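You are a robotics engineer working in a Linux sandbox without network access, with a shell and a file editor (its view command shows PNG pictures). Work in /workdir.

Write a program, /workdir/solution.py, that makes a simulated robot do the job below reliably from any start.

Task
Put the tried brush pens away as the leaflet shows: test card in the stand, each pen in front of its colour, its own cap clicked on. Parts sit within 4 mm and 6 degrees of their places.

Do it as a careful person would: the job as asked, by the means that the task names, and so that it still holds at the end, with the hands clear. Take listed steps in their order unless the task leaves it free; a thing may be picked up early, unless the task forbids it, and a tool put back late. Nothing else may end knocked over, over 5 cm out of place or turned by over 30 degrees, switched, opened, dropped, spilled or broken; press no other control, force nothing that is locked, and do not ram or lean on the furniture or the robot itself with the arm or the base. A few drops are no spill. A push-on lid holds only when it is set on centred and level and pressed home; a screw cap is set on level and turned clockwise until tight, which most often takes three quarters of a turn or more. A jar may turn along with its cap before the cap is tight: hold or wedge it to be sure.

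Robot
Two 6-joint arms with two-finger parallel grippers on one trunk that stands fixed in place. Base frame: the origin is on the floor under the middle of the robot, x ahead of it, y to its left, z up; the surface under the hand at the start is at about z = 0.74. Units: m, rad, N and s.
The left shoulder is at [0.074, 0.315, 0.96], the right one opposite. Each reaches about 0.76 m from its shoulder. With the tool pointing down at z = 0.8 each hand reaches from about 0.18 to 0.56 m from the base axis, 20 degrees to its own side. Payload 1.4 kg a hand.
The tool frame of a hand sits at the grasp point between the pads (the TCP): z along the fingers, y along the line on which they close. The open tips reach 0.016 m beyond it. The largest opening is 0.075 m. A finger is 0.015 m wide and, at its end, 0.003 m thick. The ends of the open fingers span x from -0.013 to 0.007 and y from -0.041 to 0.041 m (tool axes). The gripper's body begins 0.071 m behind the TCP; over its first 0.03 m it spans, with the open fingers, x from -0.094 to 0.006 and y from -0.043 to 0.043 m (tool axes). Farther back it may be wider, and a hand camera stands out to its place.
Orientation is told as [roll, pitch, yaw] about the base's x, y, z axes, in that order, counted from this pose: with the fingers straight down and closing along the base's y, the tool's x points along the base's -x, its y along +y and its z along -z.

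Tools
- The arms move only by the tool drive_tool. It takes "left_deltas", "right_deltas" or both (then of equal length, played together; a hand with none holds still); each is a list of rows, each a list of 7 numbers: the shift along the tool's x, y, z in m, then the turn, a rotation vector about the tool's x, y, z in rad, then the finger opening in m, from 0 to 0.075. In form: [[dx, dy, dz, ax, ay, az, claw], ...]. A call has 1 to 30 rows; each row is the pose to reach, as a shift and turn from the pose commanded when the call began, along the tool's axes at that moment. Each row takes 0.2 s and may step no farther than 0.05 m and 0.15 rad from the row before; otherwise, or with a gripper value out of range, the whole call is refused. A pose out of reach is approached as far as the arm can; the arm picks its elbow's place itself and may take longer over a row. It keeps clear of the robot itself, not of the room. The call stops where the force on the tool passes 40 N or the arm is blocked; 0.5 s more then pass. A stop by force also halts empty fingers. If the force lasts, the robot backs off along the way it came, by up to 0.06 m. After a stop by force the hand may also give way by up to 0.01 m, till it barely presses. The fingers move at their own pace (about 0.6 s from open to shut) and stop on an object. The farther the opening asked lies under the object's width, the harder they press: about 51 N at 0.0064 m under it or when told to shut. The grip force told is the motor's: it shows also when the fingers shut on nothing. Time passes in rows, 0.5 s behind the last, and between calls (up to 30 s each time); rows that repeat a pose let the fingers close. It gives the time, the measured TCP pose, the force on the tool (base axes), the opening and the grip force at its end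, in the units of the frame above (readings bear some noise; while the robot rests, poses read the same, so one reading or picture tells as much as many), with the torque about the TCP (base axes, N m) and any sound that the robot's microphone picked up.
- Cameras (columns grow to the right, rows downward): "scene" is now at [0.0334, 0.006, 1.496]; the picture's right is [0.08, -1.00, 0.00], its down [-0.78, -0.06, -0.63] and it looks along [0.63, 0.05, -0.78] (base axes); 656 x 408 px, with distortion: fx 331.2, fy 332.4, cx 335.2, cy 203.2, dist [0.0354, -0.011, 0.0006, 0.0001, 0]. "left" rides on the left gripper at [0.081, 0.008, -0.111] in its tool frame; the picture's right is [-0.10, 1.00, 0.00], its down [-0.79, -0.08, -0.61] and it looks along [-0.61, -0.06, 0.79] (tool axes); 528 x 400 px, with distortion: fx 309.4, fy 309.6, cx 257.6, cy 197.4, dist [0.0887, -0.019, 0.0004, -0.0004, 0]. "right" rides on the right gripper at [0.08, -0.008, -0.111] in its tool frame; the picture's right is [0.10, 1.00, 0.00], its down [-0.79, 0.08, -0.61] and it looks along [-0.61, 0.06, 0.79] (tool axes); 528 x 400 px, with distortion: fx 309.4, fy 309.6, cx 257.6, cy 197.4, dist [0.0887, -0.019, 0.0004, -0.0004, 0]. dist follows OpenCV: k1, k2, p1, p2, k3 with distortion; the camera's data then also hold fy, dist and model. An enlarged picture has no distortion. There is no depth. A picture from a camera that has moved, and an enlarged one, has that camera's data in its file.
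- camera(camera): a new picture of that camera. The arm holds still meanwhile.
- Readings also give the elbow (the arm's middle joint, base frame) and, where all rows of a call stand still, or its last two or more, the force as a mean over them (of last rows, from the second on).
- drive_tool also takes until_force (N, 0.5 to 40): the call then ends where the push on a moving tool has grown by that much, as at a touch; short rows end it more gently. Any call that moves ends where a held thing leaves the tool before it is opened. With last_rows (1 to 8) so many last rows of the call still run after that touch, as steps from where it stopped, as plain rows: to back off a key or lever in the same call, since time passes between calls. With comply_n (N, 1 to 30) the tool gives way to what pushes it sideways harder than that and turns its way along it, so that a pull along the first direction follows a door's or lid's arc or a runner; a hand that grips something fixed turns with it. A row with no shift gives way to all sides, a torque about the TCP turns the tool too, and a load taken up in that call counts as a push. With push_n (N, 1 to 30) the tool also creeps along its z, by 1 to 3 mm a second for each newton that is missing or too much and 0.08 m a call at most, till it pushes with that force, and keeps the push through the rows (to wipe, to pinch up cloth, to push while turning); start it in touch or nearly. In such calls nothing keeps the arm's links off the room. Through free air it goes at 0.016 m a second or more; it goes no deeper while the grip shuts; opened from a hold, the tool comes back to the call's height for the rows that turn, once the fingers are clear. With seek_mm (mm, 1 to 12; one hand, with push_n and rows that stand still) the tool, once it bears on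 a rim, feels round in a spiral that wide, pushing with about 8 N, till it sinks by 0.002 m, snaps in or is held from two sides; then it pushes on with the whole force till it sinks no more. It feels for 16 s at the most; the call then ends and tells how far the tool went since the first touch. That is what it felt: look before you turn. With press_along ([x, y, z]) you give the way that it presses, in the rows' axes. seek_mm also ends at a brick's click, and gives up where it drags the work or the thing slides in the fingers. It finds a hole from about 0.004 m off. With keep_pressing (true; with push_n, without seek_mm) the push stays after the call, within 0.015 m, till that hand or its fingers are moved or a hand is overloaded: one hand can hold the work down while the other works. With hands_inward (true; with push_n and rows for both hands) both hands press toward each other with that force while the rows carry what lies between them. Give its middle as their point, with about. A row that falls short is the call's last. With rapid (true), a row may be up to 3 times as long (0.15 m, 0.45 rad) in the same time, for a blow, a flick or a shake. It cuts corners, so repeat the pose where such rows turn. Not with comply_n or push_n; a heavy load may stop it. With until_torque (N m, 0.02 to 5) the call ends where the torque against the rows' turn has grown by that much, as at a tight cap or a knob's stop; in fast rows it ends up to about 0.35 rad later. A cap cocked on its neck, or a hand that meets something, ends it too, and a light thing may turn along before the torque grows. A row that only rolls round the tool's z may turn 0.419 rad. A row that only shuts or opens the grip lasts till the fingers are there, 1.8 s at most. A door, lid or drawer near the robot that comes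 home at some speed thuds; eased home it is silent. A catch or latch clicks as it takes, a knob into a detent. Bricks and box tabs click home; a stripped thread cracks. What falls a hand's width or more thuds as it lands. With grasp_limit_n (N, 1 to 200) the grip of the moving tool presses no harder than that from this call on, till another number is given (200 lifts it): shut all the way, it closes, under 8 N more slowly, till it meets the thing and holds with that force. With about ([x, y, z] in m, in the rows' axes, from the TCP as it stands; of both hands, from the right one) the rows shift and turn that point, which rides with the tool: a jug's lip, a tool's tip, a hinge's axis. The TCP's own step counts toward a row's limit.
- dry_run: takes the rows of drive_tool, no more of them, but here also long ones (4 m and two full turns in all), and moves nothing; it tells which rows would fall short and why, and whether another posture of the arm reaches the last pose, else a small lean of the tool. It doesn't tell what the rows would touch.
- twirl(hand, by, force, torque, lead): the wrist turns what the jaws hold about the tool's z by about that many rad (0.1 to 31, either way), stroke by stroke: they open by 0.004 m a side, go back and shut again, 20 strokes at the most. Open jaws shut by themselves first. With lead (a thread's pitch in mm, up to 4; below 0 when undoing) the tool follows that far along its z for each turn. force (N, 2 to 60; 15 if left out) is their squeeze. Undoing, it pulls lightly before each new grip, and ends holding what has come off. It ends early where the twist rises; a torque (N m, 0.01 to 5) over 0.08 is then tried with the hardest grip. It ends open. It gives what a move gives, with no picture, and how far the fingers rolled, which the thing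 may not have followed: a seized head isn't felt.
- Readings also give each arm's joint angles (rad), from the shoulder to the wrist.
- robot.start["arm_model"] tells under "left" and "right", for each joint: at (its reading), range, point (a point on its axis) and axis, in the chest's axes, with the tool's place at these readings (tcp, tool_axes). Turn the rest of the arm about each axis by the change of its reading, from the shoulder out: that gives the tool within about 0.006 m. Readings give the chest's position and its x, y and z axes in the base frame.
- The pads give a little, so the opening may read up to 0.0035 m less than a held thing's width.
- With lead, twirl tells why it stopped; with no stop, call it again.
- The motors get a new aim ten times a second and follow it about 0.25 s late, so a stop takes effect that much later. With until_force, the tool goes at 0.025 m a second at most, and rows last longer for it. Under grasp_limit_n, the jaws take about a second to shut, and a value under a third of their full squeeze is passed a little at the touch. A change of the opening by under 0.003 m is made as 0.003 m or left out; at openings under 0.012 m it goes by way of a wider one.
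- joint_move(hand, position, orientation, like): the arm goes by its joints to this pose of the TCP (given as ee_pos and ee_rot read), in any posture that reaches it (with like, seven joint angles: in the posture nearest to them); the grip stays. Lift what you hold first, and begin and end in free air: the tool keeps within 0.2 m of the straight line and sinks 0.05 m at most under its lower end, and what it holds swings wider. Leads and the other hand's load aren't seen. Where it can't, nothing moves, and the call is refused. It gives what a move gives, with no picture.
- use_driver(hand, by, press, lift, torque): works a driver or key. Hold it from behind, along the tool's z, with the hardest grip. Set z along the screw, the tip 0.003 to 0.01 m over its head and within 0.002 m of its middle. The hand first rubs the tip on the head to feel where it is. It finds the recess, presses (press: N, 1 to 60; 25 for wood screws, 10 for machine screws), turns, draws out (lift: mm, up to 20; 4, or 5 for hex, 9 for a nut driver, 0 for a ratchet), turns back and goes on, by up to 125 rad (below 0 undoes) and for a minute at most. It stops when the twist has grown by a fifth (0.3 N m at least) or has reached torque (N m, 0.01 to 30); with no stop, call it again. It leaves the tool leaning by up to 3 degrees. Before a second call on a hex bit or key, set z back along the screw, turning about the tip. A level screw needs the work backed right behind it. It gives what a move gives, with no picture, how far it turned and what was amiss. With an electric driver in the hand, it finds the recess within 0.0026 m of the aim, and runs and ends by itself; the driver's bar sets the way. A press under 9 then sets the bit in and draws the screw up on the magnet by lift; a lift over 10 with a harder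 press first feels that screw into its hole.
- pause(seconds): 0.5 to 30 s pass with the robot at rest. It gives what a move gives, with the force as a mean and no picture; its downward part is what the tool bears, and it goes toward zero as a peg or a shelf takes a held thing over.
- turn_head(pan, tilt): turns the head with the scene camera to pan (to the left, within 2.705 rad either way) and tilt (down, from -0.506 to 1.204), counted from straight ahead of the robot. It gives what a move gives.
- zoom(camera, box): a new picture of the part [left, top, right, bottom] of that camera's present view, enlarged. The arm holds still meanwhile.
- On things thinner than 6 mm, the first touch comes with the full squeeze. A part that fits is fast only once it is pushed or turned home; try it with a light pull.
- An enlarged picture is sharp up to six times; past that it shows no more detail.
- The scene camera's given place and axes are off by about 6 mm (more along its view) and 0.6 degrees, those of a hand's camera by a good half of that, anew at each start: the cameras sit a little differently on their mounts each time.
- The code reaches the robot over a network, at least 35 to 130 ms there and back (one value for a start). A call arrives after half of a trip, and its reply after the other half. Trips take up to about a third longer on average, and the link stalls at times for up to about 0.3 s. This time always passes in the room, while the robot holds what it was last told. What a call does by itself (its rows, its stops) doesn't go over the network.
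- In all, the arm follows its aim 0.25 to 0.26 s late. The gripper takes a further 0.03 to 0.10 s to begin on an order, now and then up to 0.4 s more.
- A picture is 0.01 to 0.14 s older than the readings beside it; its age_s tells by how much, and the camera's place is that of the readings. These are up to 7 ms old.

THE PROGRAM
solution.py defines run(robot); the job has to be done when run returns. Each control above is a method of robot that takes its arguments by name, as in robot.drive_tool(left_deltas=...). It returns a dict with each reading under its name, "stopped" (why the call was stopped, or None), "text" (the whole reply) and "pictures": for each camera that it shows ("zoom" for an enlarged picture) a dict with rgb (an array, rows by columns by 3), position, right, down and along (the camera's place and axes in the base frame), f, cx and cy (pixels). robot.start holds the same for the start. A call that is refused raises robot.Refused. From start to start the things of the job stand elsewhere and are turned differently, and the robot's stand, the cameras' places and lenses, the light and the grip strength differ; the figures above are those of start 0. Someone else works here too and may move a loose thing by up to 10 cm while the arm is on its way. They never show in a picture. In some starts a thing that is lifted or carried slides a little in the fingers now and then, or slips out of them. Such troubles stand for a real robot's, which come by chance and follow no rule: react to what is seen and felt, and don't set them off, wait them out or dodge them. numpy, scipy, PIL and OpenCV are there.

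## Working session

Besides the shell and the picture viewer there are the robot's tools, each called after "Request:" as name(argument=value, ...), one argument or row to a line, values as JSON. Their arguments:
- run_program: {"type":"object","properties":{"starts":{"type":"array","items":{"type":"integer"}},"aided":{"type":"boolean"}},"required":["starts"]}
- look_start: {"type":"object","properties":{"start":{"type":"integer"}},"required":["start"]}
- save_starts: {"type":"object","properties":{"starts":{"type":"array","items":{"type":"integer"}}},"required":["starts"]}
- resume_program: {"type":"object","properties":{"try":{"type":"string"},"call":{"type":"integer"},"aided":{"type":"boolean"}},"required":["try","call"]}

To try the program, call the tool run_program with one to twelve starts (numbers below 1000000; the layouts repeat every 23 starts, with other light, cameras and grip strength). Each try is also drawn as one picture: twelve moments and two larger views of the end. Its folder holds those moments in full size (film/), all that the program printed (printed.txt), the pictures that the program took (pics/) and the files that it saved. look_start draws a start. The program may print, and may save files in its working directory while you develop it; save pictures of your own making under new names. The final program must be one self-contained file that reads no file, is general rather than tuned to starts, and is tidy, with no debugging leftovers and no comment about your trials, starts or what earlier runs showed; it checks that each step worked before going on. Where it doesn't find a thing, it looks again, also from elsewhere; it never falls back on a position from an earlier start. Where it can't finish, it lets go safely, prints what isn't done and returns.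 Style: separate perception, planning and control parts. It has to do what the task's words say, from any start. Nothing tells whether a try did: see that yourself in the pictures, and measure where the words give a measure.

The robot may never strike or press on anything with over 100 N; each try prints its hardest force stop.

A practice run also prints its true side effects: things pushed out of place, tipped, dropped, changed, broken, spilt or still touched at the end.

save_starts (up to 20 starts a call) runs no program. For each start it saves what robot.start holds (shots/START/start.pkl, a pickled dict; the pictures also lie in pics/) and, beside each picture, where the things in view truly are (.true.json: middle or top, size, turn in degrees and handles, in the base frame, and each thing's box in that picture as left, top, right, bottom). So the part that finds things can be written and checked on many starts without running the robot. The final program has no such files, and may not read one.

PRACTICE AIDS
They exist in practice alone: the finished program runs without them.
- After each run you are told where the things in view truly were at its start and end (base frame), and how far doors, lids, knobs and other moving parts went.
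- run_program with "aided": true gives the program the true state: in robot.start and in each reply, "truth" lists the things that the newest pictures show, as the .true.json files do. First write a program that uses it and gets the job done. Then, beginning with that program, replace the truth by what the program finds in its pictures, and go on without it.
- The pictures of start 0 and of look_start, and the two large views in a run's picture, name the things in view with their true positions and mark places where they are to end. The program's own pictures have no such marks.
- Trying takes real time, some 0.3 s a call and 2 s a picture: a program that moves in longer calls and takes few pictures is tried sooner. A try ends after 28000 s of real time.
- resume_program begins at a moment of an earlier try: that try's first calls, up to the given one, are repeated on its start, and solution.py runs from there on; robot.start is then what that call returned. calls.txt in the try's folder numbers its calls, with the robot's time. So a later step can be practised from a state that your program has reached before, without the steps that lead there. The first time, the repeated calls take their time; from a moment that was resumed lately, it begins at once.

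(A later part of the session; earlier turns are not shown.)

```bash
cd /workdir && cat parts/20_vision.py
```

```text
# =============================================================================
# Perception
# =============================================================================

# Hue, half the range of hues (degrees) and least saturation.
COLOURS = {"red": (0, 13, 0.50), "orange": (24, 9, 0.68), "yellow": (50, 14, 0.57),
           "green": (120, 42, 0.38), "blue": (226, 14, 0.45), "purple": (278, 32, 0.38)}
WOOD = (38, 17, 0.32)


def project_with_lens(lens, points):
    """Pixels of points, given in the camera's frame, in its plain picture."""
    xy = points[..., :2] / np.maximum(points[..., 2:], 1e-3)
    r2 = np.minimum(dot(xy, xy), 2.0)[..., None]
    xy = xy * (1 + lens["dist"][0] * r2 + lens["dist"][1] * r2 ** 2)
    return xy * [lens["f"], lens["fy"]] + [lens["cx"], lens["cy"]]


class View:
    """An enlarged, white-balanced picture, with its camera's pose in the world.

    The screen is the shape of what is known to stand in the way, and the slack is how far
    the camera's pose may be off sideways.
    """

    def __init__(self, picture, frame, white=(1.0, 1.0, 1.0), screen=Shape(), camera="scene"):
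        self.f = picture["f"]
        self.centre = np.array([picture["cx"], picture["cy"]])
        self.rgb = cv2.GaussianBlur(picture["rgb"].astype(np.float32), (0, 0), 0.8) / np.float32(white) / 255
        self.size = np.array(self.rgb.shape[1::-1])
        self.frame = frame
        self.screen = screen
        self.camera = camera
        self.slack = 0.002 if camera == "scene" else 0.001
        self.tints = {}

    @property
    def eye(self):
        return self.frame[:3, 3]

    def local(self, points):
        return (points - self.eye) @ self.frame[:3, :3]

    def project(self, points):
        local = self.local(points)
        return local[..., :2] / np.maximum(local[..., 2:], 1e-3) * self.f + self.centre

    def pixels_per_metre(self, points):
        return self.f / np.maximum(self.local(points)[..., 2], 1e-3)

    def ray(self, pixels):
        xy = (np.asarray(pixels) - self.centre) / self.f
        return unit(np.concatenate([xy, np.ones(xy.shape[:-1] + (1,))], -1) @ self.frame[:3, :3].T)

    def at_height(self, pixels, z):
        ray = self.ray(pixels)
        return self.eye + ray * ((z - self.eye[2]) / ray[..., 2:])

    def holds(self, pixels, border=2.0):
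        return ((pixels > border) & (pixels < self.size - 1 - border)).all(-1)

    def shows(self, points, margin=0.001):
        """Which points lie in the picture and not behind the screen."""
        return (self.holds(self.project(points)) & (self.local(points)[:, 2] > 0.02)
                & ~self.screen.hides(self.eye, points, margin))

    def sample(self, pixels, image=None):
        """Values of the picture at an array (rows, columns, 2) of pixels."""
        pixels = np.asarray(pixels, np.float32)
        return cv2.remap(self.rgb if image is None else image, pixels[..., 0], pixels[..., 1],
                         cv2.INTER_LINEAR,
                         borderMode=cv2.BORDER_REPLICATE if image is None else cv2.BORDER_CONSTANT)

    def tint(self, colour):
        """How surely each pixel has a colour, "any" of them, or that of "wood"."""
        if colour == "any":
            return np.max([self.tint(name) for name in COLOURS], axis=0)
        if colour not in self.tints:
            middle, half, least = WOOD if colour == "wood" else COLOURS[colour]
            hue, saturation, value = cv2.split(cv2.cvtColor(self.rgb, cv2.COLOR_RGB2HSV))
            off = abs((hue - middle + 180) % 360 - 180)
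            self.tints[colour] = (np.clip((half - off) / 4 + 0.5, 0, 1) * np.clip(value / 0.04 - 1.5, 0, 1)
                                  * np.clip((saturation - least) / 0.08 + 0.5, 0, 1))
        return self.tints[colour]

    def filled(self, colour, point):
        """The tint with gaps closed that are as small as the white marks on a part at a point."""
        size = 2 * int(np.clip(0.0035 * self.pixels_per_metre(point), 1, 15)) + 1
        if (colour, size) not in self.tints:
            brush = cv2.getStructuringElement(cv2.MORPH_ELLIPSE, (size, size))
            self.tints[colour, size] = cv2.morphologyEx(self.tint(colour), cv2.MORPH_CLOSE, brush)
        return self.tints[colour, size]


def white_of(pictures):
    """A camera's colour cast, from the bright, pale parts of its pictures."""
    rgb = np.vstack([p["rgb"][::4, ::4].reshape(-1, 3) for p in pictures]).astype(float) + 1
    level = rgb.mean(1)
    usable = rgb[(level > np.percentile(level, 45)) & (rgb.max(1) < 250)]
    if len(usable) < 200:
        usable = rgb[level > np.percentile(level, 45)]
    white = np.median(usable / usable.mean(1, keepdims=True), axis=0)
    return white * np.percentile(level, 75) / 200


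# ---- fitting outlines to edges

def profiles(view, pixels, normals, reach, image=None):
    """The picture along each outward normal, every half pixel, and the offsets."""
    offsets = np.arange(-math.ceil(reach + 6), math.ceil(reach + 6) + 0.1, 0.5)
    return view.sample(pixels[:, None] + offsets[:, None] * normals[:, None], image), offsets


def colour_steps(rgb):
    steps = np.zeros(rgb.shape[:2])
    steps[:, 2:-2] = norm(rgb[:, 4:] - rgb[:, :-4])
    return steps


def peak_of(strength, offsets):
    """Where each row is greatest, between samples, and the index there."""
    index = np.clip(strength.argmax(1), 1, len(offsets) - 2)
    rows = np.arange(len(index))
    a, b, c = (strength[rows, index + k] for k in (-1, 0, 1))
    shift = np.clip((a - c) / np.minimum(2 * (a - 2 * b + c), -1e-9), -1, 1)
    return offsets[index] + shift * (offsets[1] - offsets[0]), index


def beside(values, index, shift):
    return values[np.arange(len(index)), np.clip(index + shift, 0, values.shape[1] - 1)]


def dark_edges(view, pixels, normals, reach):
    """The edges where something dark gives way to the stand's pale top."""
    rgb, offsets = profiles(view, pixels, normals, reach.max())
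    grey = rgb.mean(-1)
    rise = np.zeros_like(grey)
    rise[:, 2:-2] = grey[:, 4:] - grey[:, :-4]
    found, index = peak_of(rise * (abs(offsets) <= reach[:, None] + 0.5), offsets)
    inner, outer = beside(grey, index, -3), beside(rgb, index, 5)
    pale = (outer.min(1) > 0.6 * outer.max(1)) & (outer.mean(1) > 0.35)
    return found, pale & (inner < 0.87 * outer.mean(1)) & (abs(found) <= reach + 0.5)


def any_edges(view, pixels, normals, reach):
    """The strongest change of colour along each normal."""
    rgb, offsets = profiles(view, pixels, normals, reach.max())
    steps = colour_steps(rgb)
    found, index = peak_of(steps * (abs(offsets) <= reach[:, None] + 0.5), offsets)
    return found, (beside(steps, index, 0) > 0.04) & (abs(found) <= reach)


def edges_of(colour):
    """A finder of the edges where a colour ends."""

    def find(view, pixels, normals, reach):
        rgb, offsets = profiles(view, pixels, normals, reach.max())
        tint = profiles(view, pixels, normals, reach.max(), view.tint(colour))[0]
        sums = np.cumsum(tint, 1)
        fall = np.zeros_like(tint)
        fall[:, 8:-8] = (2 * sums[:, 8:-8] - sums[:, :-16] - sums[:, 16:]) / 8
        nearness = np.clip(1 - 0.3 * (offsets / (reach[:, None] + 1.5)) ** 2, 0, 1)
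        rough, index = peak_of(fall * nearness * (abs(offsets) <= reach[:, None] + 1.5), offsets)
        window = abs(offsets - rough[:, None] - 0.7) <= 2.3
        found = peak_of(colour_steps(rgb) * window, offsets)[0]
        return found, (beside(fall, index, 0) > 0.4) & (abs(found) <= reach + 1)

    return find


class Fit:
    """The result of fit_outline: parameters, their covariance, and the edges that agree."""

    def __init__(self, x, covariance, agree, sought):
        self.x, self.covariance, self.agree, self.sought = x, covariance, agree, sought

    @property
    def support(self):
        return sum(a.sum() for a in self.agree) / max(1, sum(s.sum() for s in self.sought))

    @property
    def count(self):
        return int(sum(a.sum() for a in self.agree))


def fit_outline(views, outline, find_edges, spread, reaches, noise=0.0002, start=0.0):
    """Fit parameters x, known to be zero within a spread, so that an outline meets edges.

    outline(x, view) gives points, a second point along the outline for each, one inside it,
    and which of them to seek. The search narrows through the reaches (in metres).
    """
    spread = np.asarray(spread, float)
    x, prior = np.zeros(len(spread)) + start, np.diag(1 / spread ** 2)
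    hessian, agree, sought = prior, [], []
    for reach in reaches:
        terms, sought = [], []
        for view in views:
            points, onward, inside, wanted = outline(x, view)
            pixels, scale = view.project(points), view.pixels_per_metre(points)
            normals = unit(view.project(onward) - pixels)[:, ::-1] * [1, -1]
            normals *= np.where(dot(normals, view.project(inside) - pixels) > 0, -1, 1)[:, None]
            wanted = wanted & view.shows(points)
            found, valid = np.zeros(len(points)), np.zeros(len(points), bool)
            if wanted.any():
                found[wanted], valid[wanted] = find_edges(
                    view, pixels[wanted], normals[wanted], np.clip(reach * scale[wanted], 1.5, 60))
            terms.append((view, normals, dot(pixels, normals) + found, valid, scale))
            sought.append(wanted)

        def misses(at):
            return np.concatenate([(dot(view.project(outline(at, view)[0]), normals) - edge) / scale
                                   for view, normals, edge, _, scale in terms])

        valid = np.concatenate([term[3] for term in terms])
        sigma = noise + 0.35 / np.concatenate([term[4] for term in terms])
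        miss = misses(x)
        steps = np.diag(np.minimum(spread, 1e-3) * 0.02)
        slopes = np.stack([(misses(x + step) - miss) / step.sum() for step in steps], 1)
        change = np.zeros(len(x))
        for tolerance in (reach, reach / 2, reach / 4, reach / 6):
            weight = valid / (1 + ((miss + slopes @ change) / np.maximum(tolerance, 1.5 * sigma)) ** 2) ** 2
            weight = weight / (2 * sigma) ** 2
            hessian = prior + slopes.T @ (slopes * weight[:, None])
            change = -np.linalg.solve(hessian, prior @ x + slopes.T @ (weight * miss))
        x = x + change
        good = valid & (abs(miss + slopes @ change) < 2 * sigma)
        agree = np.split(good, np.cumsum([len(s) for s in sought])[:-1])
    return Fit(x, np.linalg.inv(hessian), agree, sought)


# ---- the stand

SLOT, BORDER = 6, 7


def stand_outline():
    """Edges on the stand's top: points, onward points, inside points, and to what each
    belongs (a hole's number, SLOT or BORDER)."""
    angles = np.linspace(0, 2 * math.pi, 20, endpoint=False)
    ring = np.c_[np.cos(angles), np.sin(angles), 0 * angles]
    pieces = [(hole + HOLE_RADIUS * ring, ring, i) for i, hole in enumerate(HOLES)]
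    for x, side, owner in ((SLOT_X - SLOT_WIDTH / 2, -1, SLOT), (SLOT_X + SLOT_WIDTH / 2, 1, SLOT),
                           (STAND_FRONT, -1, BORDER), (STAND_BACK, 1, BORDER)):
        pieces.append((np.linspace([x, -0.121, 0], [x, 0.121, 0], 30), [[side, 0, 0]] * 30, owner))
    for side in (-1, 1):
        y = side * STAND_LENGTH / 2
        pieces.append((np.linspace([-0.012, y, 0], [0.047, y, 0], 10), [[0, side, 0]] * 10, BORDER))
    points, outward = (np.vstack([piece[i] for piece in pieces]) for i in (0, 1))
    owners = np.concatenate([[owner] * len(piece) for piece, _, owner in pieces])
    return (points, points + 1e-4 * np.cross(UP, outward), points - 1e-3 * outward), owners


STAND_EDGES, STAND_OWNERS = stand_outline()


def find_holes(view, low, high):
    """The pixels of the six holes, left to right, sought between two corners; or None."""
    step = 0.001
    x, y = np.meshgrid(np.arange(low[0], high[0], step), np.arange(low[1], high[1], step), indexing="ij")
    ground = np.stack([x, y, np.full(x.shape, STAND_Z)], -1)
    grey = cv2.GaussianBlur(view.sample(view.project(ground)).mean(-1), (0, 0), 1.0)
    around = cv2.morphologyEx(grey, cv2.MORPH_CLOSE, cv2.getStructuringElement(cv2.MORPH_ELLIPSE, (25, 25)))
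    dark = cv2.morphologyEx((grey < 0.74 * around).astype(np.uint8), cv2.MORPH_OPEN, np.ones((5, 5)))
    _, _, stats, centres = cv2.connectedComponentsWithStats(dark)
    round_ones = ((stats[:, 4] > 50) & (stats[:, 2:4].max(1) < 25)
                  & (stats[:, 4] > 0.55 * stats[:, 2] * stats[:, 3]))
    spots = np.asarray(low) + step * centres[round_ones][:, ::-1]
    best, least = None, 0.005
    for first, last in itertools.permutations(spots, 2):
        span = first - last
        if 0.165 < span[1] < 0.265 and abs(span[0]) < 0.7 * span[1]:
            distances = norm(np.linspace(first, last, 6)[:, None] - spots)
            if distances.min(1).max() < least:
                best, least = spots[distances.argmin(1)], distances.min(1).max()
    return None if best is None else view.project(np.c_[best, np.full(6, STAND_Z)])


def register_on_stand(view, stand, shift, turn, reaches):
    """Correct a view's pose, known to a shift and a turn, by the stand's edges.

    The holes and the slot are sought first, then the border too. Returns the last fit.
    """
    given = view.frame

    def outline(x, _):
        seen = given @ inverse(given @ nudge(x)) @ stand
        return [place(seen, points) for points in STAND_EDGES] + [wanted]

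    spread = [shift] * 3 + [turn] * 3
    wanted = STAND_OWNERS != BORDER
    fit = fit_outline([view], outline, dark_edges, spread, reaches, noise=0.00005)
    wanted = np.ones_like(wanted)
    fit = fit_outline([view], outline, any_edges, spread, (0.0012, 0.0008), noise=0.00005, start=fit.x)
    view.frame = given @ nudge(fit.x)
    return fit


def register_near(view, stand, point, load):
    """Correct a view by what it shows of the stand beside a load; its slack then holds near a point."""
    screen, view.screen = view.screen, view.screen + load
    fit = register_on_stand(view, stand, 0.0015, 0.004, (0.003, 0.002, 0.0015))
    view.screen = screen
    sight = view.local(point)
    slopes = across(np.vstack([np.eye(3), np.cross(np.eye(3), sight)]), unit(sight))
    view.slack = 0.0002 + math.sqrt(np.trace(slopes.T @ fit.covariance @ slopes) / 2)


def follow_stand(view, stand):
    """The pose of the stand, which may have slid a little, from a view of known pose."""
    def moved(x):
        return stand @ pose(about(2, x[2]), [x[0], x[1], 0.0])

    def outline(x, _):
        return [place(moved(x), points) for points in STAND_EDGES] + [STAND_OWNERS != BORDER]

    fit = fit_outline([view], outline, dark_edges, [0.004, 0.004, 0.03], (0.005, 0.003, 0.002, 0.001), 0.00005)
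    return moved(fit.x) if fit.count > 30 else stand


def sight_stand(view, stand):
    """The pose of a roughly known camera from the whole stand, and its covariance; or None."""
    pixels = find_holes(view, stand[:2, 3] - [0.12, 0.22], stand[:2, 3] + [0.12, 0.22])
    if pixels is None:
        return None
    rough, spread = view.frame, np.array([0.012] * 3 + [0.06] * 3)

    def misses(x):
        view.frame = rough @ nudge(x * spread)
        return np.r_[(view.project(place(stand, HOLES)) - pixels).ravel(), x]

    view.frame = rough @ nudge(least_squares(misses, np.zeros(6)).x * spread)
    fit = register_on_stand(view, stand, 0.03, 0.15, (0.006, 0.004, 0.002, 0.0015))
    return (view.frame, fit.covariance) if fit.count > 170 else None


def locate_stand(view):
    """The stand's level pose in a view of the head camera, or None."""
    pixels = find_holes(view, (0.3, -0.5), (0.9, 0.5))
    if pixels is None:
        return None
    holes = view.at_height(pixels, STAND_Z)
    along = holes[0] - holes[-1]
    return pose(about(2, math.atan2(-along[0], along[1])), holes.mean(0))


def calibrate(arm, sightings):
    """Fit an arm's errors to sightings: joint readings, camera pose and its covariance.

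    Returns each sighting's remaining miss in standard deviations.
    """
    joints, frames, covariances = (np.array(part) for part in zip(*sightings))
    wobble = np.diag(np.array([0.0006] * 3 + [0.002] * 3) ** 2)
    whiten = np.linalg.inv(np.linalg.cholesky(covariances + wobble))

    def misses(x):
        arm.errors = Arm.USUAL_ERRORS + x * Arm.ERROR_SPREAD
        miss = gap(np.eye(4), inverse(frames) @ arm.camera(joints))
        return np.r_[(whiten @ miss[..., None]).ravel(), x]

    start = (arm.errors - Arm.USUAL_ERRORS) / Arm.ERROR_SPREAD
    x = least_squares(misses, start, max_nfev=15).x
    x = least_squares(misses, x, loss="soft_l1", f_scale=2.5, max_nfev=15).x
    return np.sqrt((misses(x)[:-len(x)].reshape(-1, 6) ** 2).mean(1))
```

```bash
cd /workdir && cat parts/25_things.py parts/30_paths.py
```

```text
# ---- pens, caps and the card
#
# A pen's frame lies at its butt and a cap's at its mouth, with z up as they end in the stand.
# The card's lies in the middle of its lower edge, with z up and x out of its back.

class Cylinder:
    """A pen or a cap: a coloured body, maybe with a thinner point on it."""

    def __init__(self, name, radius, body, length):
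        self.name, self.radius, self.body, self.length = name, radius, body, length
        self.width, self.samples = 2 * radius, int(body / 0.002)
        self.middle = np.array([0.0, 0.0, body / 2])
        self.corners = box_corners([-radius, -radius, 0], [radius, radius, length])
        self.shape = rod([0, 0, 0], [0, 0, body], radius)
        if length > body:
            self.shape += rod([0, 0, body], [0, 0, length], 0.004)

    def bearings(self, frames, view):
        """The axis, the way across it and the way toward the eye that is square to it."""
        axis = frames[..., :3, 2]
        toward = unit(across(view.eye - frames[..., :3, 3], axis))
        return axis, np.cross(axis, toward), toward

    def probes(self, frames, view):
        """Points that should show the colour, and points just outside that should not."""
        axis, side, _ = (v[:, None] for v in self.bearings(frames, view))
        base, r = frames[:, None, :3, 3], self.radius
        along = np.linspace(0.004, self.body - 0.004, 8)[:, None]
        inner = [base + along * axis + share * r * side for share in (-0.65, 0.0, 0.65)]
        outer = [base + along * axis + share * r * side for share in (-1.4, 1.4)]
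        for end, sign in ((base, -1), (base + self.body * axis, 1)):
            sight = unit(view.eye - end)
            onward, bulge = sign * unit(across(axis, sight)), r * abs(dot(axis, sight))[..., None]
            shares = np.array([-0.35, -0.12, 0.12, 0.35])[:, None]
            inner.append(end + (bulge - 0.002) * onward + shares * r * side)
            outer.append(end + (bulge + 0.0025) * onward + shares * r * side)
        return np.concatenate(inner, 1), np.concatenate(outer, 1)

    def outline(self, frame, view):
        """The body's outline as the view shows it, in the form that fit_outline takes."""
        axis, side, toward = self.bearings(frame, view)
        line = frame[:3, 3] + np.linspace(0.003, self.body - 0.003, self.samples)[:, None] * axis
        lean = self.radius / norm(across(view.eye - line[0], axis))
        points = [line + self.radius * (sign * math.sqrt(max(0, 1 - lean ** 2)) * side + lean * toward)
                  for sign in (-1, 1)]
        onward, inside = [p + 1e-4 * axis for p in points], [line, line]
        angles = np.linspace(-1.1, 1.1, 11)[:, None]
        for end, sign in ((frame[:3, 3], -1), (frame[:3, 3] + self.body * axis, 1)):
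            bulge = -np.sign(dot(view.eye - end, sign * axis)) * toward
            for target, turned in ((points, angles), (onward, angles + 0.01)):
                target.append(end + (self.radius - 0.0003) * (np.cos(turned) * bulge + np.sin(turned) * side))
            inside.append(np.tile(end - sign * 0.01 * axis, (len(angles), 1)))
        points = np.vstack(points)
        return points, np.vstack(onward), np.vstack(inside), np.ones(len(points), bool)

    def marking(self, frame, view, colour):
        """How well the white marks and the point show where this way round has them."""
        _, side, toward = self.bearings(frame, view)

        def seen(low, high, depth):
            heights = np.linspace(low, high, 16)[:, None, None] * frame[:3, 2]
            angles = np.linspace(-0.6, 0.6, 5)[:, None]
            points = frame[:3, 3] + heights + depth * (np.cos(angles) * toward + np.sin(angles) * side)
            rgb = view.sample(view.project(points))
            shown = view.shows(points.reshape(-1, 3)).reshape(points.shape[:2])
            paleness = rgb.min(-1) / np.maximum(rgb.max(-1), 0.01)
            return paleness * shown, view.sample(view.project(points), view.tint(colour)) * shown

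        if self.length == self.body:
            ring = np.median(seen(0.001, 0.012, self.radius)[0], axis=1)
            return ring[3:12].max() - max(ring[:5].min(), ring[9:].min())
        return (seen(0.06, 0.09, self.radius)[0].mean()
                + seen(self.length - 0.013, self.length - 0.004, 0.001)[1].mean())

    def reversed(self, frame):
        return frame @ pose(about(0, math.pi), [0, 0, self.body])


class Card:
    """The test card, known by its six squares of colour."""

    name = "card"
    width = CARD_THICKNESS
    SQUARE = np.array([[0, 0.016, 0.0154], [0, -0.016, 0.0174], [0, -0.0154, -0.0154], [0, 0.0154, -0.0174]])
    middle = np.array([0.0, 0.0, CARD_HEIGHT / 2])
    corners = box_corners([-width / 2, -CARD_LENGTH / 2, 0], [width / 2, CARD_LENGTH / 2, CARD_HEIGHT])
    shape = block(corners[0], corners[-1], 0.01)
    squares = HOLES + [-width / 2, 0, 0.0826]

    def __init__(self):
        starts, ends = self.SQUARE, np.roll(self.SQUARE, 1, 0)
        line = (starts + np.linspace(0.13, 0.87, 5)[:, None, None] * (ends - starts)).reshape(-1, 3)
        onward = line + 0.01 * np.tile(ends - starts, (5, 1))
        self.edges, (self.inner, self.outer) = (
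            [(self.squares[:, None] + points).reshape(-1, 3) for points in group]
            for group in ((line, onward, 0.9 * line), (0.65 * starts, 0.65 * (starts + ends))))

    def probes(self, frames, view):
        return place(frames, self.inner), place(frames, self.outer)

    def outline(self, frame, view):
        facing = dot(unit(view.eye - place(frame, self.middle)), -frame[:3, 0]) > 0.15
        return [place(frame, points) for points in self.edges] + [np.full(len(self.edges[0]), facing)]

    def colours(self, frame, view):
        """The squares' colours from left to right; None unless each shows once."""
        pixels = view.project(place(frame, self.inner)).reshape(6, 4, 2)
        shares = np.array([view.sample(pixels, view.tint(name)).mean(1) for name in COLOURS])
        names = [list(COLOURS)[i] for i in shares.argmax(0)]
        return names if len(set(names)) == 6 and shares.max(0).min() > 0.3 else None


PEN = Cylinder("pen", 0.007, 0.0955, 0.132)
CAP = Cylinder("cap", 0.0075, 0.045, 0.045)
CARD = Card()


def likeness(views, kind, colour, frames):
    """How well a part at each frame fills its colour in the views; 1 at best."""
    total = 0.0
    for view in views:
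        image = view.tint(colour) if kind is CARD else view.filled(colour, place(frames[0], kind.middle))
        inner, outer = (view.sample(view.project(points), image).mean(1) for points in kind.probes(frames, view))
        total = total + inner - outer
    return total / len(views)


class Guess:
    """A part's pose, with its spread in shift and turn about the axes of a pivot frame."""

    def __init__(self, frame, pivot, shift, turn):
        self.frame, self.pivot = frame, pivot
        self.spread = np.r_[np.broadcast_to(shift, 3), np.broadcast_to(turn, 3)]

    def moved(self, x):
        return self.pivot @ nudge(x) @ inverse(self.pivot) @ self.frame


def search(views, kind, colour, guess, random):
    """The move from a guess that makes a part fill its colour best."""
    mean, covariance = np.zeros(6), np.eye(6) * 1.5
    for _ in range(7):
        x = np.vstack([mean, random.multivariate_normal(mean, covariance, 700)])
        score = likeness(views, kind, colour, guess.moved(x * guess.spread)) - 0.008 * dot(x, x)
        best = x[np.argsort(-score)[:40]]
        mean, covariance = best[:10].mean(0), 1.3 * np.cov(best.T) + 1e-4 * np.eye(6)
    return mean * guess.spread


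def measure(views, kind, colour, guess, random=None):
    """A part's pose from its edges in some views, and the Fit.

    Each view may be off sideways by its slack, and may show the part a little thicker or
    thinner than it is. With `random`, a wide search comes first.
    """
    spread = np.r_[guess.spread, np.ravel([[view.slack, view.slack, 0.00015] for view in views])]
    start = np.zeros(len(spread))
    if random is not None:
        start[:6] = search(views, kind, colour, guess, random)

    def outline(x, view):
        *aside, swell = x[6:].reshape(-1, 3)[views.index(view)]
        points, onward, inside, wanted = kind.outline(shifted(guess.moved(x[:6]), view.frame[:3, :2] @ aside), view)
        outward = swell * unit(points - inside)
        return points + outward, onward + outward, inside, wanted

    fit = fit_outline(views, outline, edges_of(colour), spread, (0.004, 0.003, 0.002, 0.001), 0.0001, start)
    return guess.moved(fit.x[:6]), fit


def right_way_round(views, kind, colour, frame):
    """A cylinder's frame or its reverse, as its marks tell, and how plainly they tell."""
    lead = sum(kind.marking(frame, view, colour) - kind.marking(kind.reversed(frame), view, colour)
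               for view in views)
    return (frame if lead > 0 else kind.reversed(frame)), abs(lead)


def find_cylinders(view, kind, colour, screen):
    """Blobs that may be such a part on the table, best first: for each its likeness and
    its rough frames, lying and (for a cap) standing."""
    centre = view.at_height(view.size / 2, TABLE_Z)
    scale = view.pixels_per_metre(centre)
    mask = cv2.morphologyEx((view.filled(colour, centre) > 0.5).astype(np.uint8), cv2.MORPH_OPEN,
                            np.ones((int(0.003 * scale) + 1,) * 2))
    _, _, stats, centres = cv2.connectedComponentsWithStats(mask)
    lying = [(about(2, yaw)[:, 0], TABLE_Z + 0.014) for yaw in np.arange(24) * math.pi / 24]
    postures = [lying] if kind is PEN else [lying, [(UP, BOARD_Z + kind.body / 2)]]
    found = []
    for area, centre in zip(stats[1:, 4] / scale ** 2, centres[1:]):
        spot = view.at_height(centre, TABLE_Z + 0.015)
        if 0.15 < area / (kind.width * kind.body) < 1.9 and not screen.hides(view.eye, spot[None])[0]:
            best = []
            for ways in postures:
                frames = np.array([upright_on(axis, view.at_height(centre, z) - share * kind.body * axis)
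                                   for axis, z in ways for share in np.linspace(0.2, 0.8, 13)])
                scores = likeness([view], kind, colour, frames)
                best.append((scores.max(), frames[scores.argmax()]))
            best.sort(key=lambda item: -item[0])
            found.append((best[0][0], [frame for _, frame in best]))
    return sorted(found, key=lambda item: -item[0])


def resting_guess(kind, frame, shift):
    """A guess for a part that rests on something: loose sideways, firm in height and tilt."""
    tilt = 0.02 if abs(frame[2, 2]) > 0.9 else 0.12 if kind is CAP else 0.04
    return Guess(frame, pose(position=place(frame, kind.middle)), [shift, shift, 0.004], [tilt, tilt, 0.15])


def card_guess(frame):
    """A guess for the card as it stands in its rest."""
    return Guess(frame, frame, [0.005, 0.005, 0.0005], [0.003, 0.02, 0.05])


def pin_down(views, kind, colour, frames, random):
    """The pose of a resting cylinder from its rough frames, and how well it fits (2 at best)."""
    results = []
    for frame in frames:
        if kind is CAP and frame[2, 2] > 0.9:
            frame = upright_on(UP, frame[:3, 3])
        frame, fit = measure(views, kind, colour, resting_guess(kind, frame, 0.005), random)
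        seeing = [view for view in views if view.shows(place(frame, [kind.middle]))[0]]
        if seeing:
            if abs(frame[2, 2]) < 0.9:
                frame = right_way_round(seeing, kind, colour, frame)[0]
            results.append((frame, fit.support + likeness(seeing, kind, colour, frame[None])[0]))
    return max(results, key=lambda result: result[1], default=(None, 0.0))


# ---- the things that stand about; their frames lie on the floor under their middles

BOARD_Z, CARD_REST_Z = 0.748, 0.746


def match_upright(view, image, points, weights, low, high, step):
    """The frame (x, y and yaw between low and high) at which weighted points of a thing
    gather most from an image, and how much."""
    low, high = np.array(low, float), np.array(high, float)
    steps = np.array([step, step, step / norm(points[:, :2]).max()])
    scale = view.pixels_per_metre(np.r_[(low + high)[:2] / 2, TABLE_Z])

    def ranked(places, share):
        blurred = cv2.GaussianBlur(image, (0, 0), max(0.4 * share * step * scale, 0.8))
        frames = pose(about(2, places[:, 2]), places * [1, 1, 0])
        scores = np.concatenate([view.sample(view.project(place(some, points)), blurred) @ weights
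                                 for some in np.array_split(frames, 1 + len(frames) // 2000)])
        return places[np.argsort(-scores)], scores.max()

    def grid(low, high, share):
        return np.array(list(itertools.product(*map(np.arange, low, high + 1e-9, share * steps))))

    places, results = ranked(grid(low, high, 1), 1)[0], []
    for _ in range(5):
        best, places = places[0], places[abs((places - places[0]) / steps).max(1) > 1.5]
        for share in (1 / 3, 1 / 9):
            finer, score = ranked(grid(best - 4 * share * steps, best + 4 * share * steps, share), share)
            best = finer[0]
        results.append((pose(about(2, best[2]), best * [1, 1, 0]), score))
    return max(results, key=lambda result: result[1])


def weighted(inner, outer):
    return np.vstack([inner, outer]), np.r_[np.full(len(inner), 1 / len(inner)), np.full(len(outer), -1 / len(outer))]


def rectangle(half_x, half_y, z):
    corners = np.array([[-half_x, -half_y, z], [half_x, -half_y, z], [half_x, half_y, z], [-half_x, half_y, z]])
    return np.vstack([np.linspace(a, b, 8, endpoint=False) for a, b in zip(corners, np.roll(corners, 1, 0))])


class Board:
    """A wooden board of a known size, with fittings on it."""

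    def __init__(self, half_x, half_y, z, fittings):
        self.corners = box_corners([-half_x, -half_y, TABLE_Z], [half_x, half_y, z])
        self.shape = sum(fittings, block(self.corners[0], self.corners[-1], 0.01))
        inner = np.vstack([rectangle(half_x - 0.004, half_y - 0.004, z), rectangle(half_x / 2, half_y / 2, z)[::2]])
        self.pattern = weighted(inner, rectangle(half_x + 0.005, half_y + 0.005, z - 0.003))

    def find(self, view, near, reach):
        """Its frame within reach of a point, and its likeness."""
        image = np.maximum(view.tint("wood"), 0.5 * view.tint("any"))
        return match_upright(view, image, *self.pattern, [*near[:2] - reach, -1.6], [*near[:2] + reach, 1.6], 0.012)


PEN_REST = Board(0.045, 0.125, 0.745, [block([x - 0.006, -0.125, TABLE_Z], [x + 0.006, 0.125, 0.759], 0.008)
                                       for x in (-0.033, 0.033)])
PEG_BOARD = Board(0.045, 0.07, BOARD_Z, [rod([x, y, TABLE_Z], [x, y, 0.76], 0.0045)
                                         for x in (-0.025, 0.025) for y in (-0.05, 0.0, 0.05)])
CARD_REST = block([-0.027, -0.06, -0.006], [0.023, 0.06, 0.016])


def in_rest(card_frame):
    return card_frame[2, 3] < CARD_REST_Z + 0.003


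def find_card(view, low, high):
    """The rough frame of the card standing in its rest, and its likeness."""
    raised = pose(position=[0, 0, CARD_REST_Z])
    points, weights = weighted(place(raised, CARD.inner), place(raised, CARD.outer))
    frame, score = match_upright(view, view.tint("any"), points, weights, [*low, -1.1], [*high, 1.1], 0.008)
    return frame @ raised, score


def on_leaflet(y, z):
    """Points on the leaflet's leaning face."""
    y, z = np.broadcast_arrays(y, z)
    return np.stack([0.72 * (z - 0.873), y, z], -1).reshape(-1, 3)


LEAFLET_CORNERS = on_leaflet([[-0.215], [0.215]], [TABLE_Z, 1.01])
LEAFLET = Shape(hull(np.vstack([LEAFLET_CORNERS - [0.008, 0, 0], LEAFLET_CORNERS * [0, 1, 1] + [0.11, 0, 0]])),
                np.vstack([chain_of_balls(LEAFLET_CORNERS[a], LEAFLET_CORNERS[b], 0.005, 0.03)
                           for a, b in ((0, 1), (1, 3), (3, 2))]))


def find_leaflet(view, stand):
    """The frame of the leaflet behind the stand, from the lines between its pictures."""
    grey = view.rgb.mean(-1)
    size = 2 * int(0.003 * view.pixels_per_metre(stand[:3, 3])) + 1
    lines = np.minimum(1 - grey / cv2.morphologyEx(grey, cv2.MORPH_CLOSE, np.ones((size, size))), 0.1)
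    columns, rows = np.array([[-0.206], [-0.069], [0.069], [0.206]]), np.array([[0.74], [0.75], [0.854]])
    inner, *outer = (np.vstack([on_leaflet(columns + aside, np.linspace(0.765, 0.945, 20)),
                                on_leaflet(np.linspace(-0.2, 0.2, 16), rows + aside)])
                     for aside in (0.0, -0.005, 0.005))
    x, y = stand[:2, 3]
    return match_upright(view, lines, *weighted(inner, np.vstack(outer)),
                         [x + 0.13, y - 0.12, -0.3], [x + 0.33, y + 0.24, 0.3], 0.006)


# =============================================================================
# Planning
# =============================================================================

FREE_GAPS = (0.022, 0.016, 0.012, 0.008, 0.008)
ROOM = (Shape(hull(box_corners([-0.5, -1.5, 0.5], [1.5, 1.5, TABLE_Z])))
        + Shape(hull(box_corners([-0.3, -0.19, 0.6], [0.11, 0.19, 1.8])))
        + Shape(hull(box_corners([-0.5, 0.76, 0.5], [1.5, 1.5, 2.0])))
        + Shape(hull(box_corners([-0.5, -1.5, 0.5], [1.5, -0.76, 2.0]))))


def clearance(arm, q, shape, obstacles, reach=0.03):
    """The gap from an arm, with a shape on its tool, to the obstacles."""
    return np.minimum(shape.clearance(arm.tool(q), obstacles, reach), link_clearance(arm, q, obstacles))


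def travel_between(a, b):
    """About how far the gripper's parts move between two tool poses."""
    step = gap(a, b)
    return norm(step[..., :3]) + 0.12 * norm(step[..., 3:])


def joint_distance(a, b):
    return norm((a - b) * [0.45, 0.45, 0.4, 0.24, 0.17, 0.1])


def shortest_route(nodes, passes):
    """The shortest way from the first node to the second over legs that pass; or None."""
    lengths, proven = joint_distance(nodes[:, None], nodes) + 0.05, set()
    for _ in range(500):
        before = dijkstra(lengths, indices=0, return_predecessors=True)[1]
        if before[1] < 0:
            break
        route = [1]
        for _ in nodes:
            if route[0] != 0:
                route.insert(0, before[route[0]])
        legs = list(zip(route, route[1:]))
        for a, b in [legs[0], *legs[:0:-1]]:
            if (a, b) not in proven and not passes(nodes[a], nodes[b]):
                lengths[a, b] = lengths[b, a] = np.inf
                break
            proven.add((a, b))
        else:
            return list(nodes[route])
    return None


def find_path(arm, start, goal, shape, obstacles, random):
    """Joint waypoints from start to goal that keep clear, less so near a tight end.

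    Where no way keeps the usual gap, narrower ones are tried.
    """
    ends = arm.tool(np.array([start, goal]))
    end_gaps = clearance(arm, np.array([start, goal]), shape, obstacles)

    def is_clear(q):
        away = travel_between(ends[:, None], arm.tool(q))
        wanted = np.minimum((end_gaps[:, None] + 11 * free_gap * away).min(0), free_gap)
        return clearance(arm, q, shape, obstacles) > wanted - 0.002

    def passes(a, b):
        way = np.linspace(a, b, 3 + int(joint_distance(a, b) / 0.008))
        return is_clear(way[1::4]).all() and is_clear(way).all()

    vias, room = arm.solve(np.array([shifted(backed(end, back), up * UP) for end in ends
                                     for up in (0.0, 0.03, 0.07, 0.14) for back in (0.0, 0.04, 0.1) if up + back]))
    for free_gap in FREE_GAPS:
        if passes(start, goal):
            return [start, goal]
        near = np.array([start, goal] * 20) + random.normal(0, 0.15, (40, 6))
        far = start + random.random((120, 1)) * (goal - start) + random.normal(0, 0.35, (120, 6))
        drawn = np.clip(np.vstack([near, far]) - [0, 0.15, 0, 0, 0, 0], Arm.LOW + 0.05, Arm.HIGH - 0.05)
        nodes = np.vstack([vias[room > 0.0], drawn])
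        route = shortest_route(np.vstack([start, goal, nodes[is_clear(nodes)][:90]]), passes)
        if route:
            return route
    raise Setback("no clear way for the %s hand" % arm.hand)


def looking_at(arm, target, eyes, rolls, rise):
    """Tool poses that put the hand's camera at the eyes, with the target `rise` rad above
    the picture's middle, where the fingers don't hide it."""
    sight = target - eyes
    yaw, dip = np.arctan2(sight[:, 1], sight[:, 0]), np.arctan2(-sight[:, 2], norm(sight[:, :2]))
    level = about(2, yaw) @ about(1, dip) @ about(0, rolls) @ axes([0, 1, 0], [0, 0, 1], [1, 0, 0])
    return pose(level @ about(0, -rise), eyes) @ inverse(arm.mount)


def viewpoints(arm, lens, points, shape, obstacles, random, distances, least_gap, count=1500):
    """Joints at which the hand's camera sees all the points, clear of the obstacles."""
    target = points.mean(0)
    bearing = math.atan2(*(arm.origin - target)[1::-1]) + random.uniform(-1.4, 1.4, count)
    height = random.uniform(0.35, 1.5, count)
    toward = np.c_[np.cos(bearing) * np.cos(height), np.sin(bearing) * np.cos(height), np.sin(height)]
    eyes = target + toward * random.uniform(*distances, (count, 1))
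    tools = looking_at(arm, target, eyes, random.uniform(-2.2, 2.2, count), random.uniform(0.0, 0.45, count))
    q, room = arm.solve(tools)
    q, tools = q[room > 0.12], tools[room > 0.12]
    pixels = project_with_lens(lens, place(inverse(tools @ arm.mount), points))
    size = np.array(lens["rgb"].shape[1::-1])
    inside = ((pixels > 25) & (pixels < size - 25)).all((1, 2))
    q, local = q[inside], place(inverse(tools[inside]), points)
    hidden = shape.hides(arm.mount[:3, 3], local.reshape(-1, 3), 0.004).reshape(local.shape[:2])
    q = q[~hidden.any(1)]
    return q[clearance(arm, q, shape, obstacles, least_gap + 0.005) > least_gap]


def most_telling(arm, taken, options, stand):
    """The option whose sighting of the stand adds most to those taken about the arm's errors."""
    q, kept = np.vstack([np.reshape(taken, (-1, 6)), options]), arm.errors
    stands = inverse(arm.camera(q)) @ stand
    slopes = []
    for step in np.diag(Arm.ERROR_SPREAD) * 0.01:
        arm.errors = kept + step
        slopes.append(gap(stand, arm.camera(q) @ stands) / 0.01)
    arm.errors = kept
    slopes = np.stack(slopes, -1) / np.array([0.0006] * 3 + [0.003] * 3)[:, None]
    known, new = slopes[:len(taken)].reshape(-1, len(kept)), slopes[len(taken):]
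    unknown = np.linalg.inv(np.eye(len(kept)) + known.T @ known)
    return int(np.argmax(np.linalg.slogdet(np.eye(6) + new @ unknown @ np.swapaxes(new, 1, 2))[1]))
```

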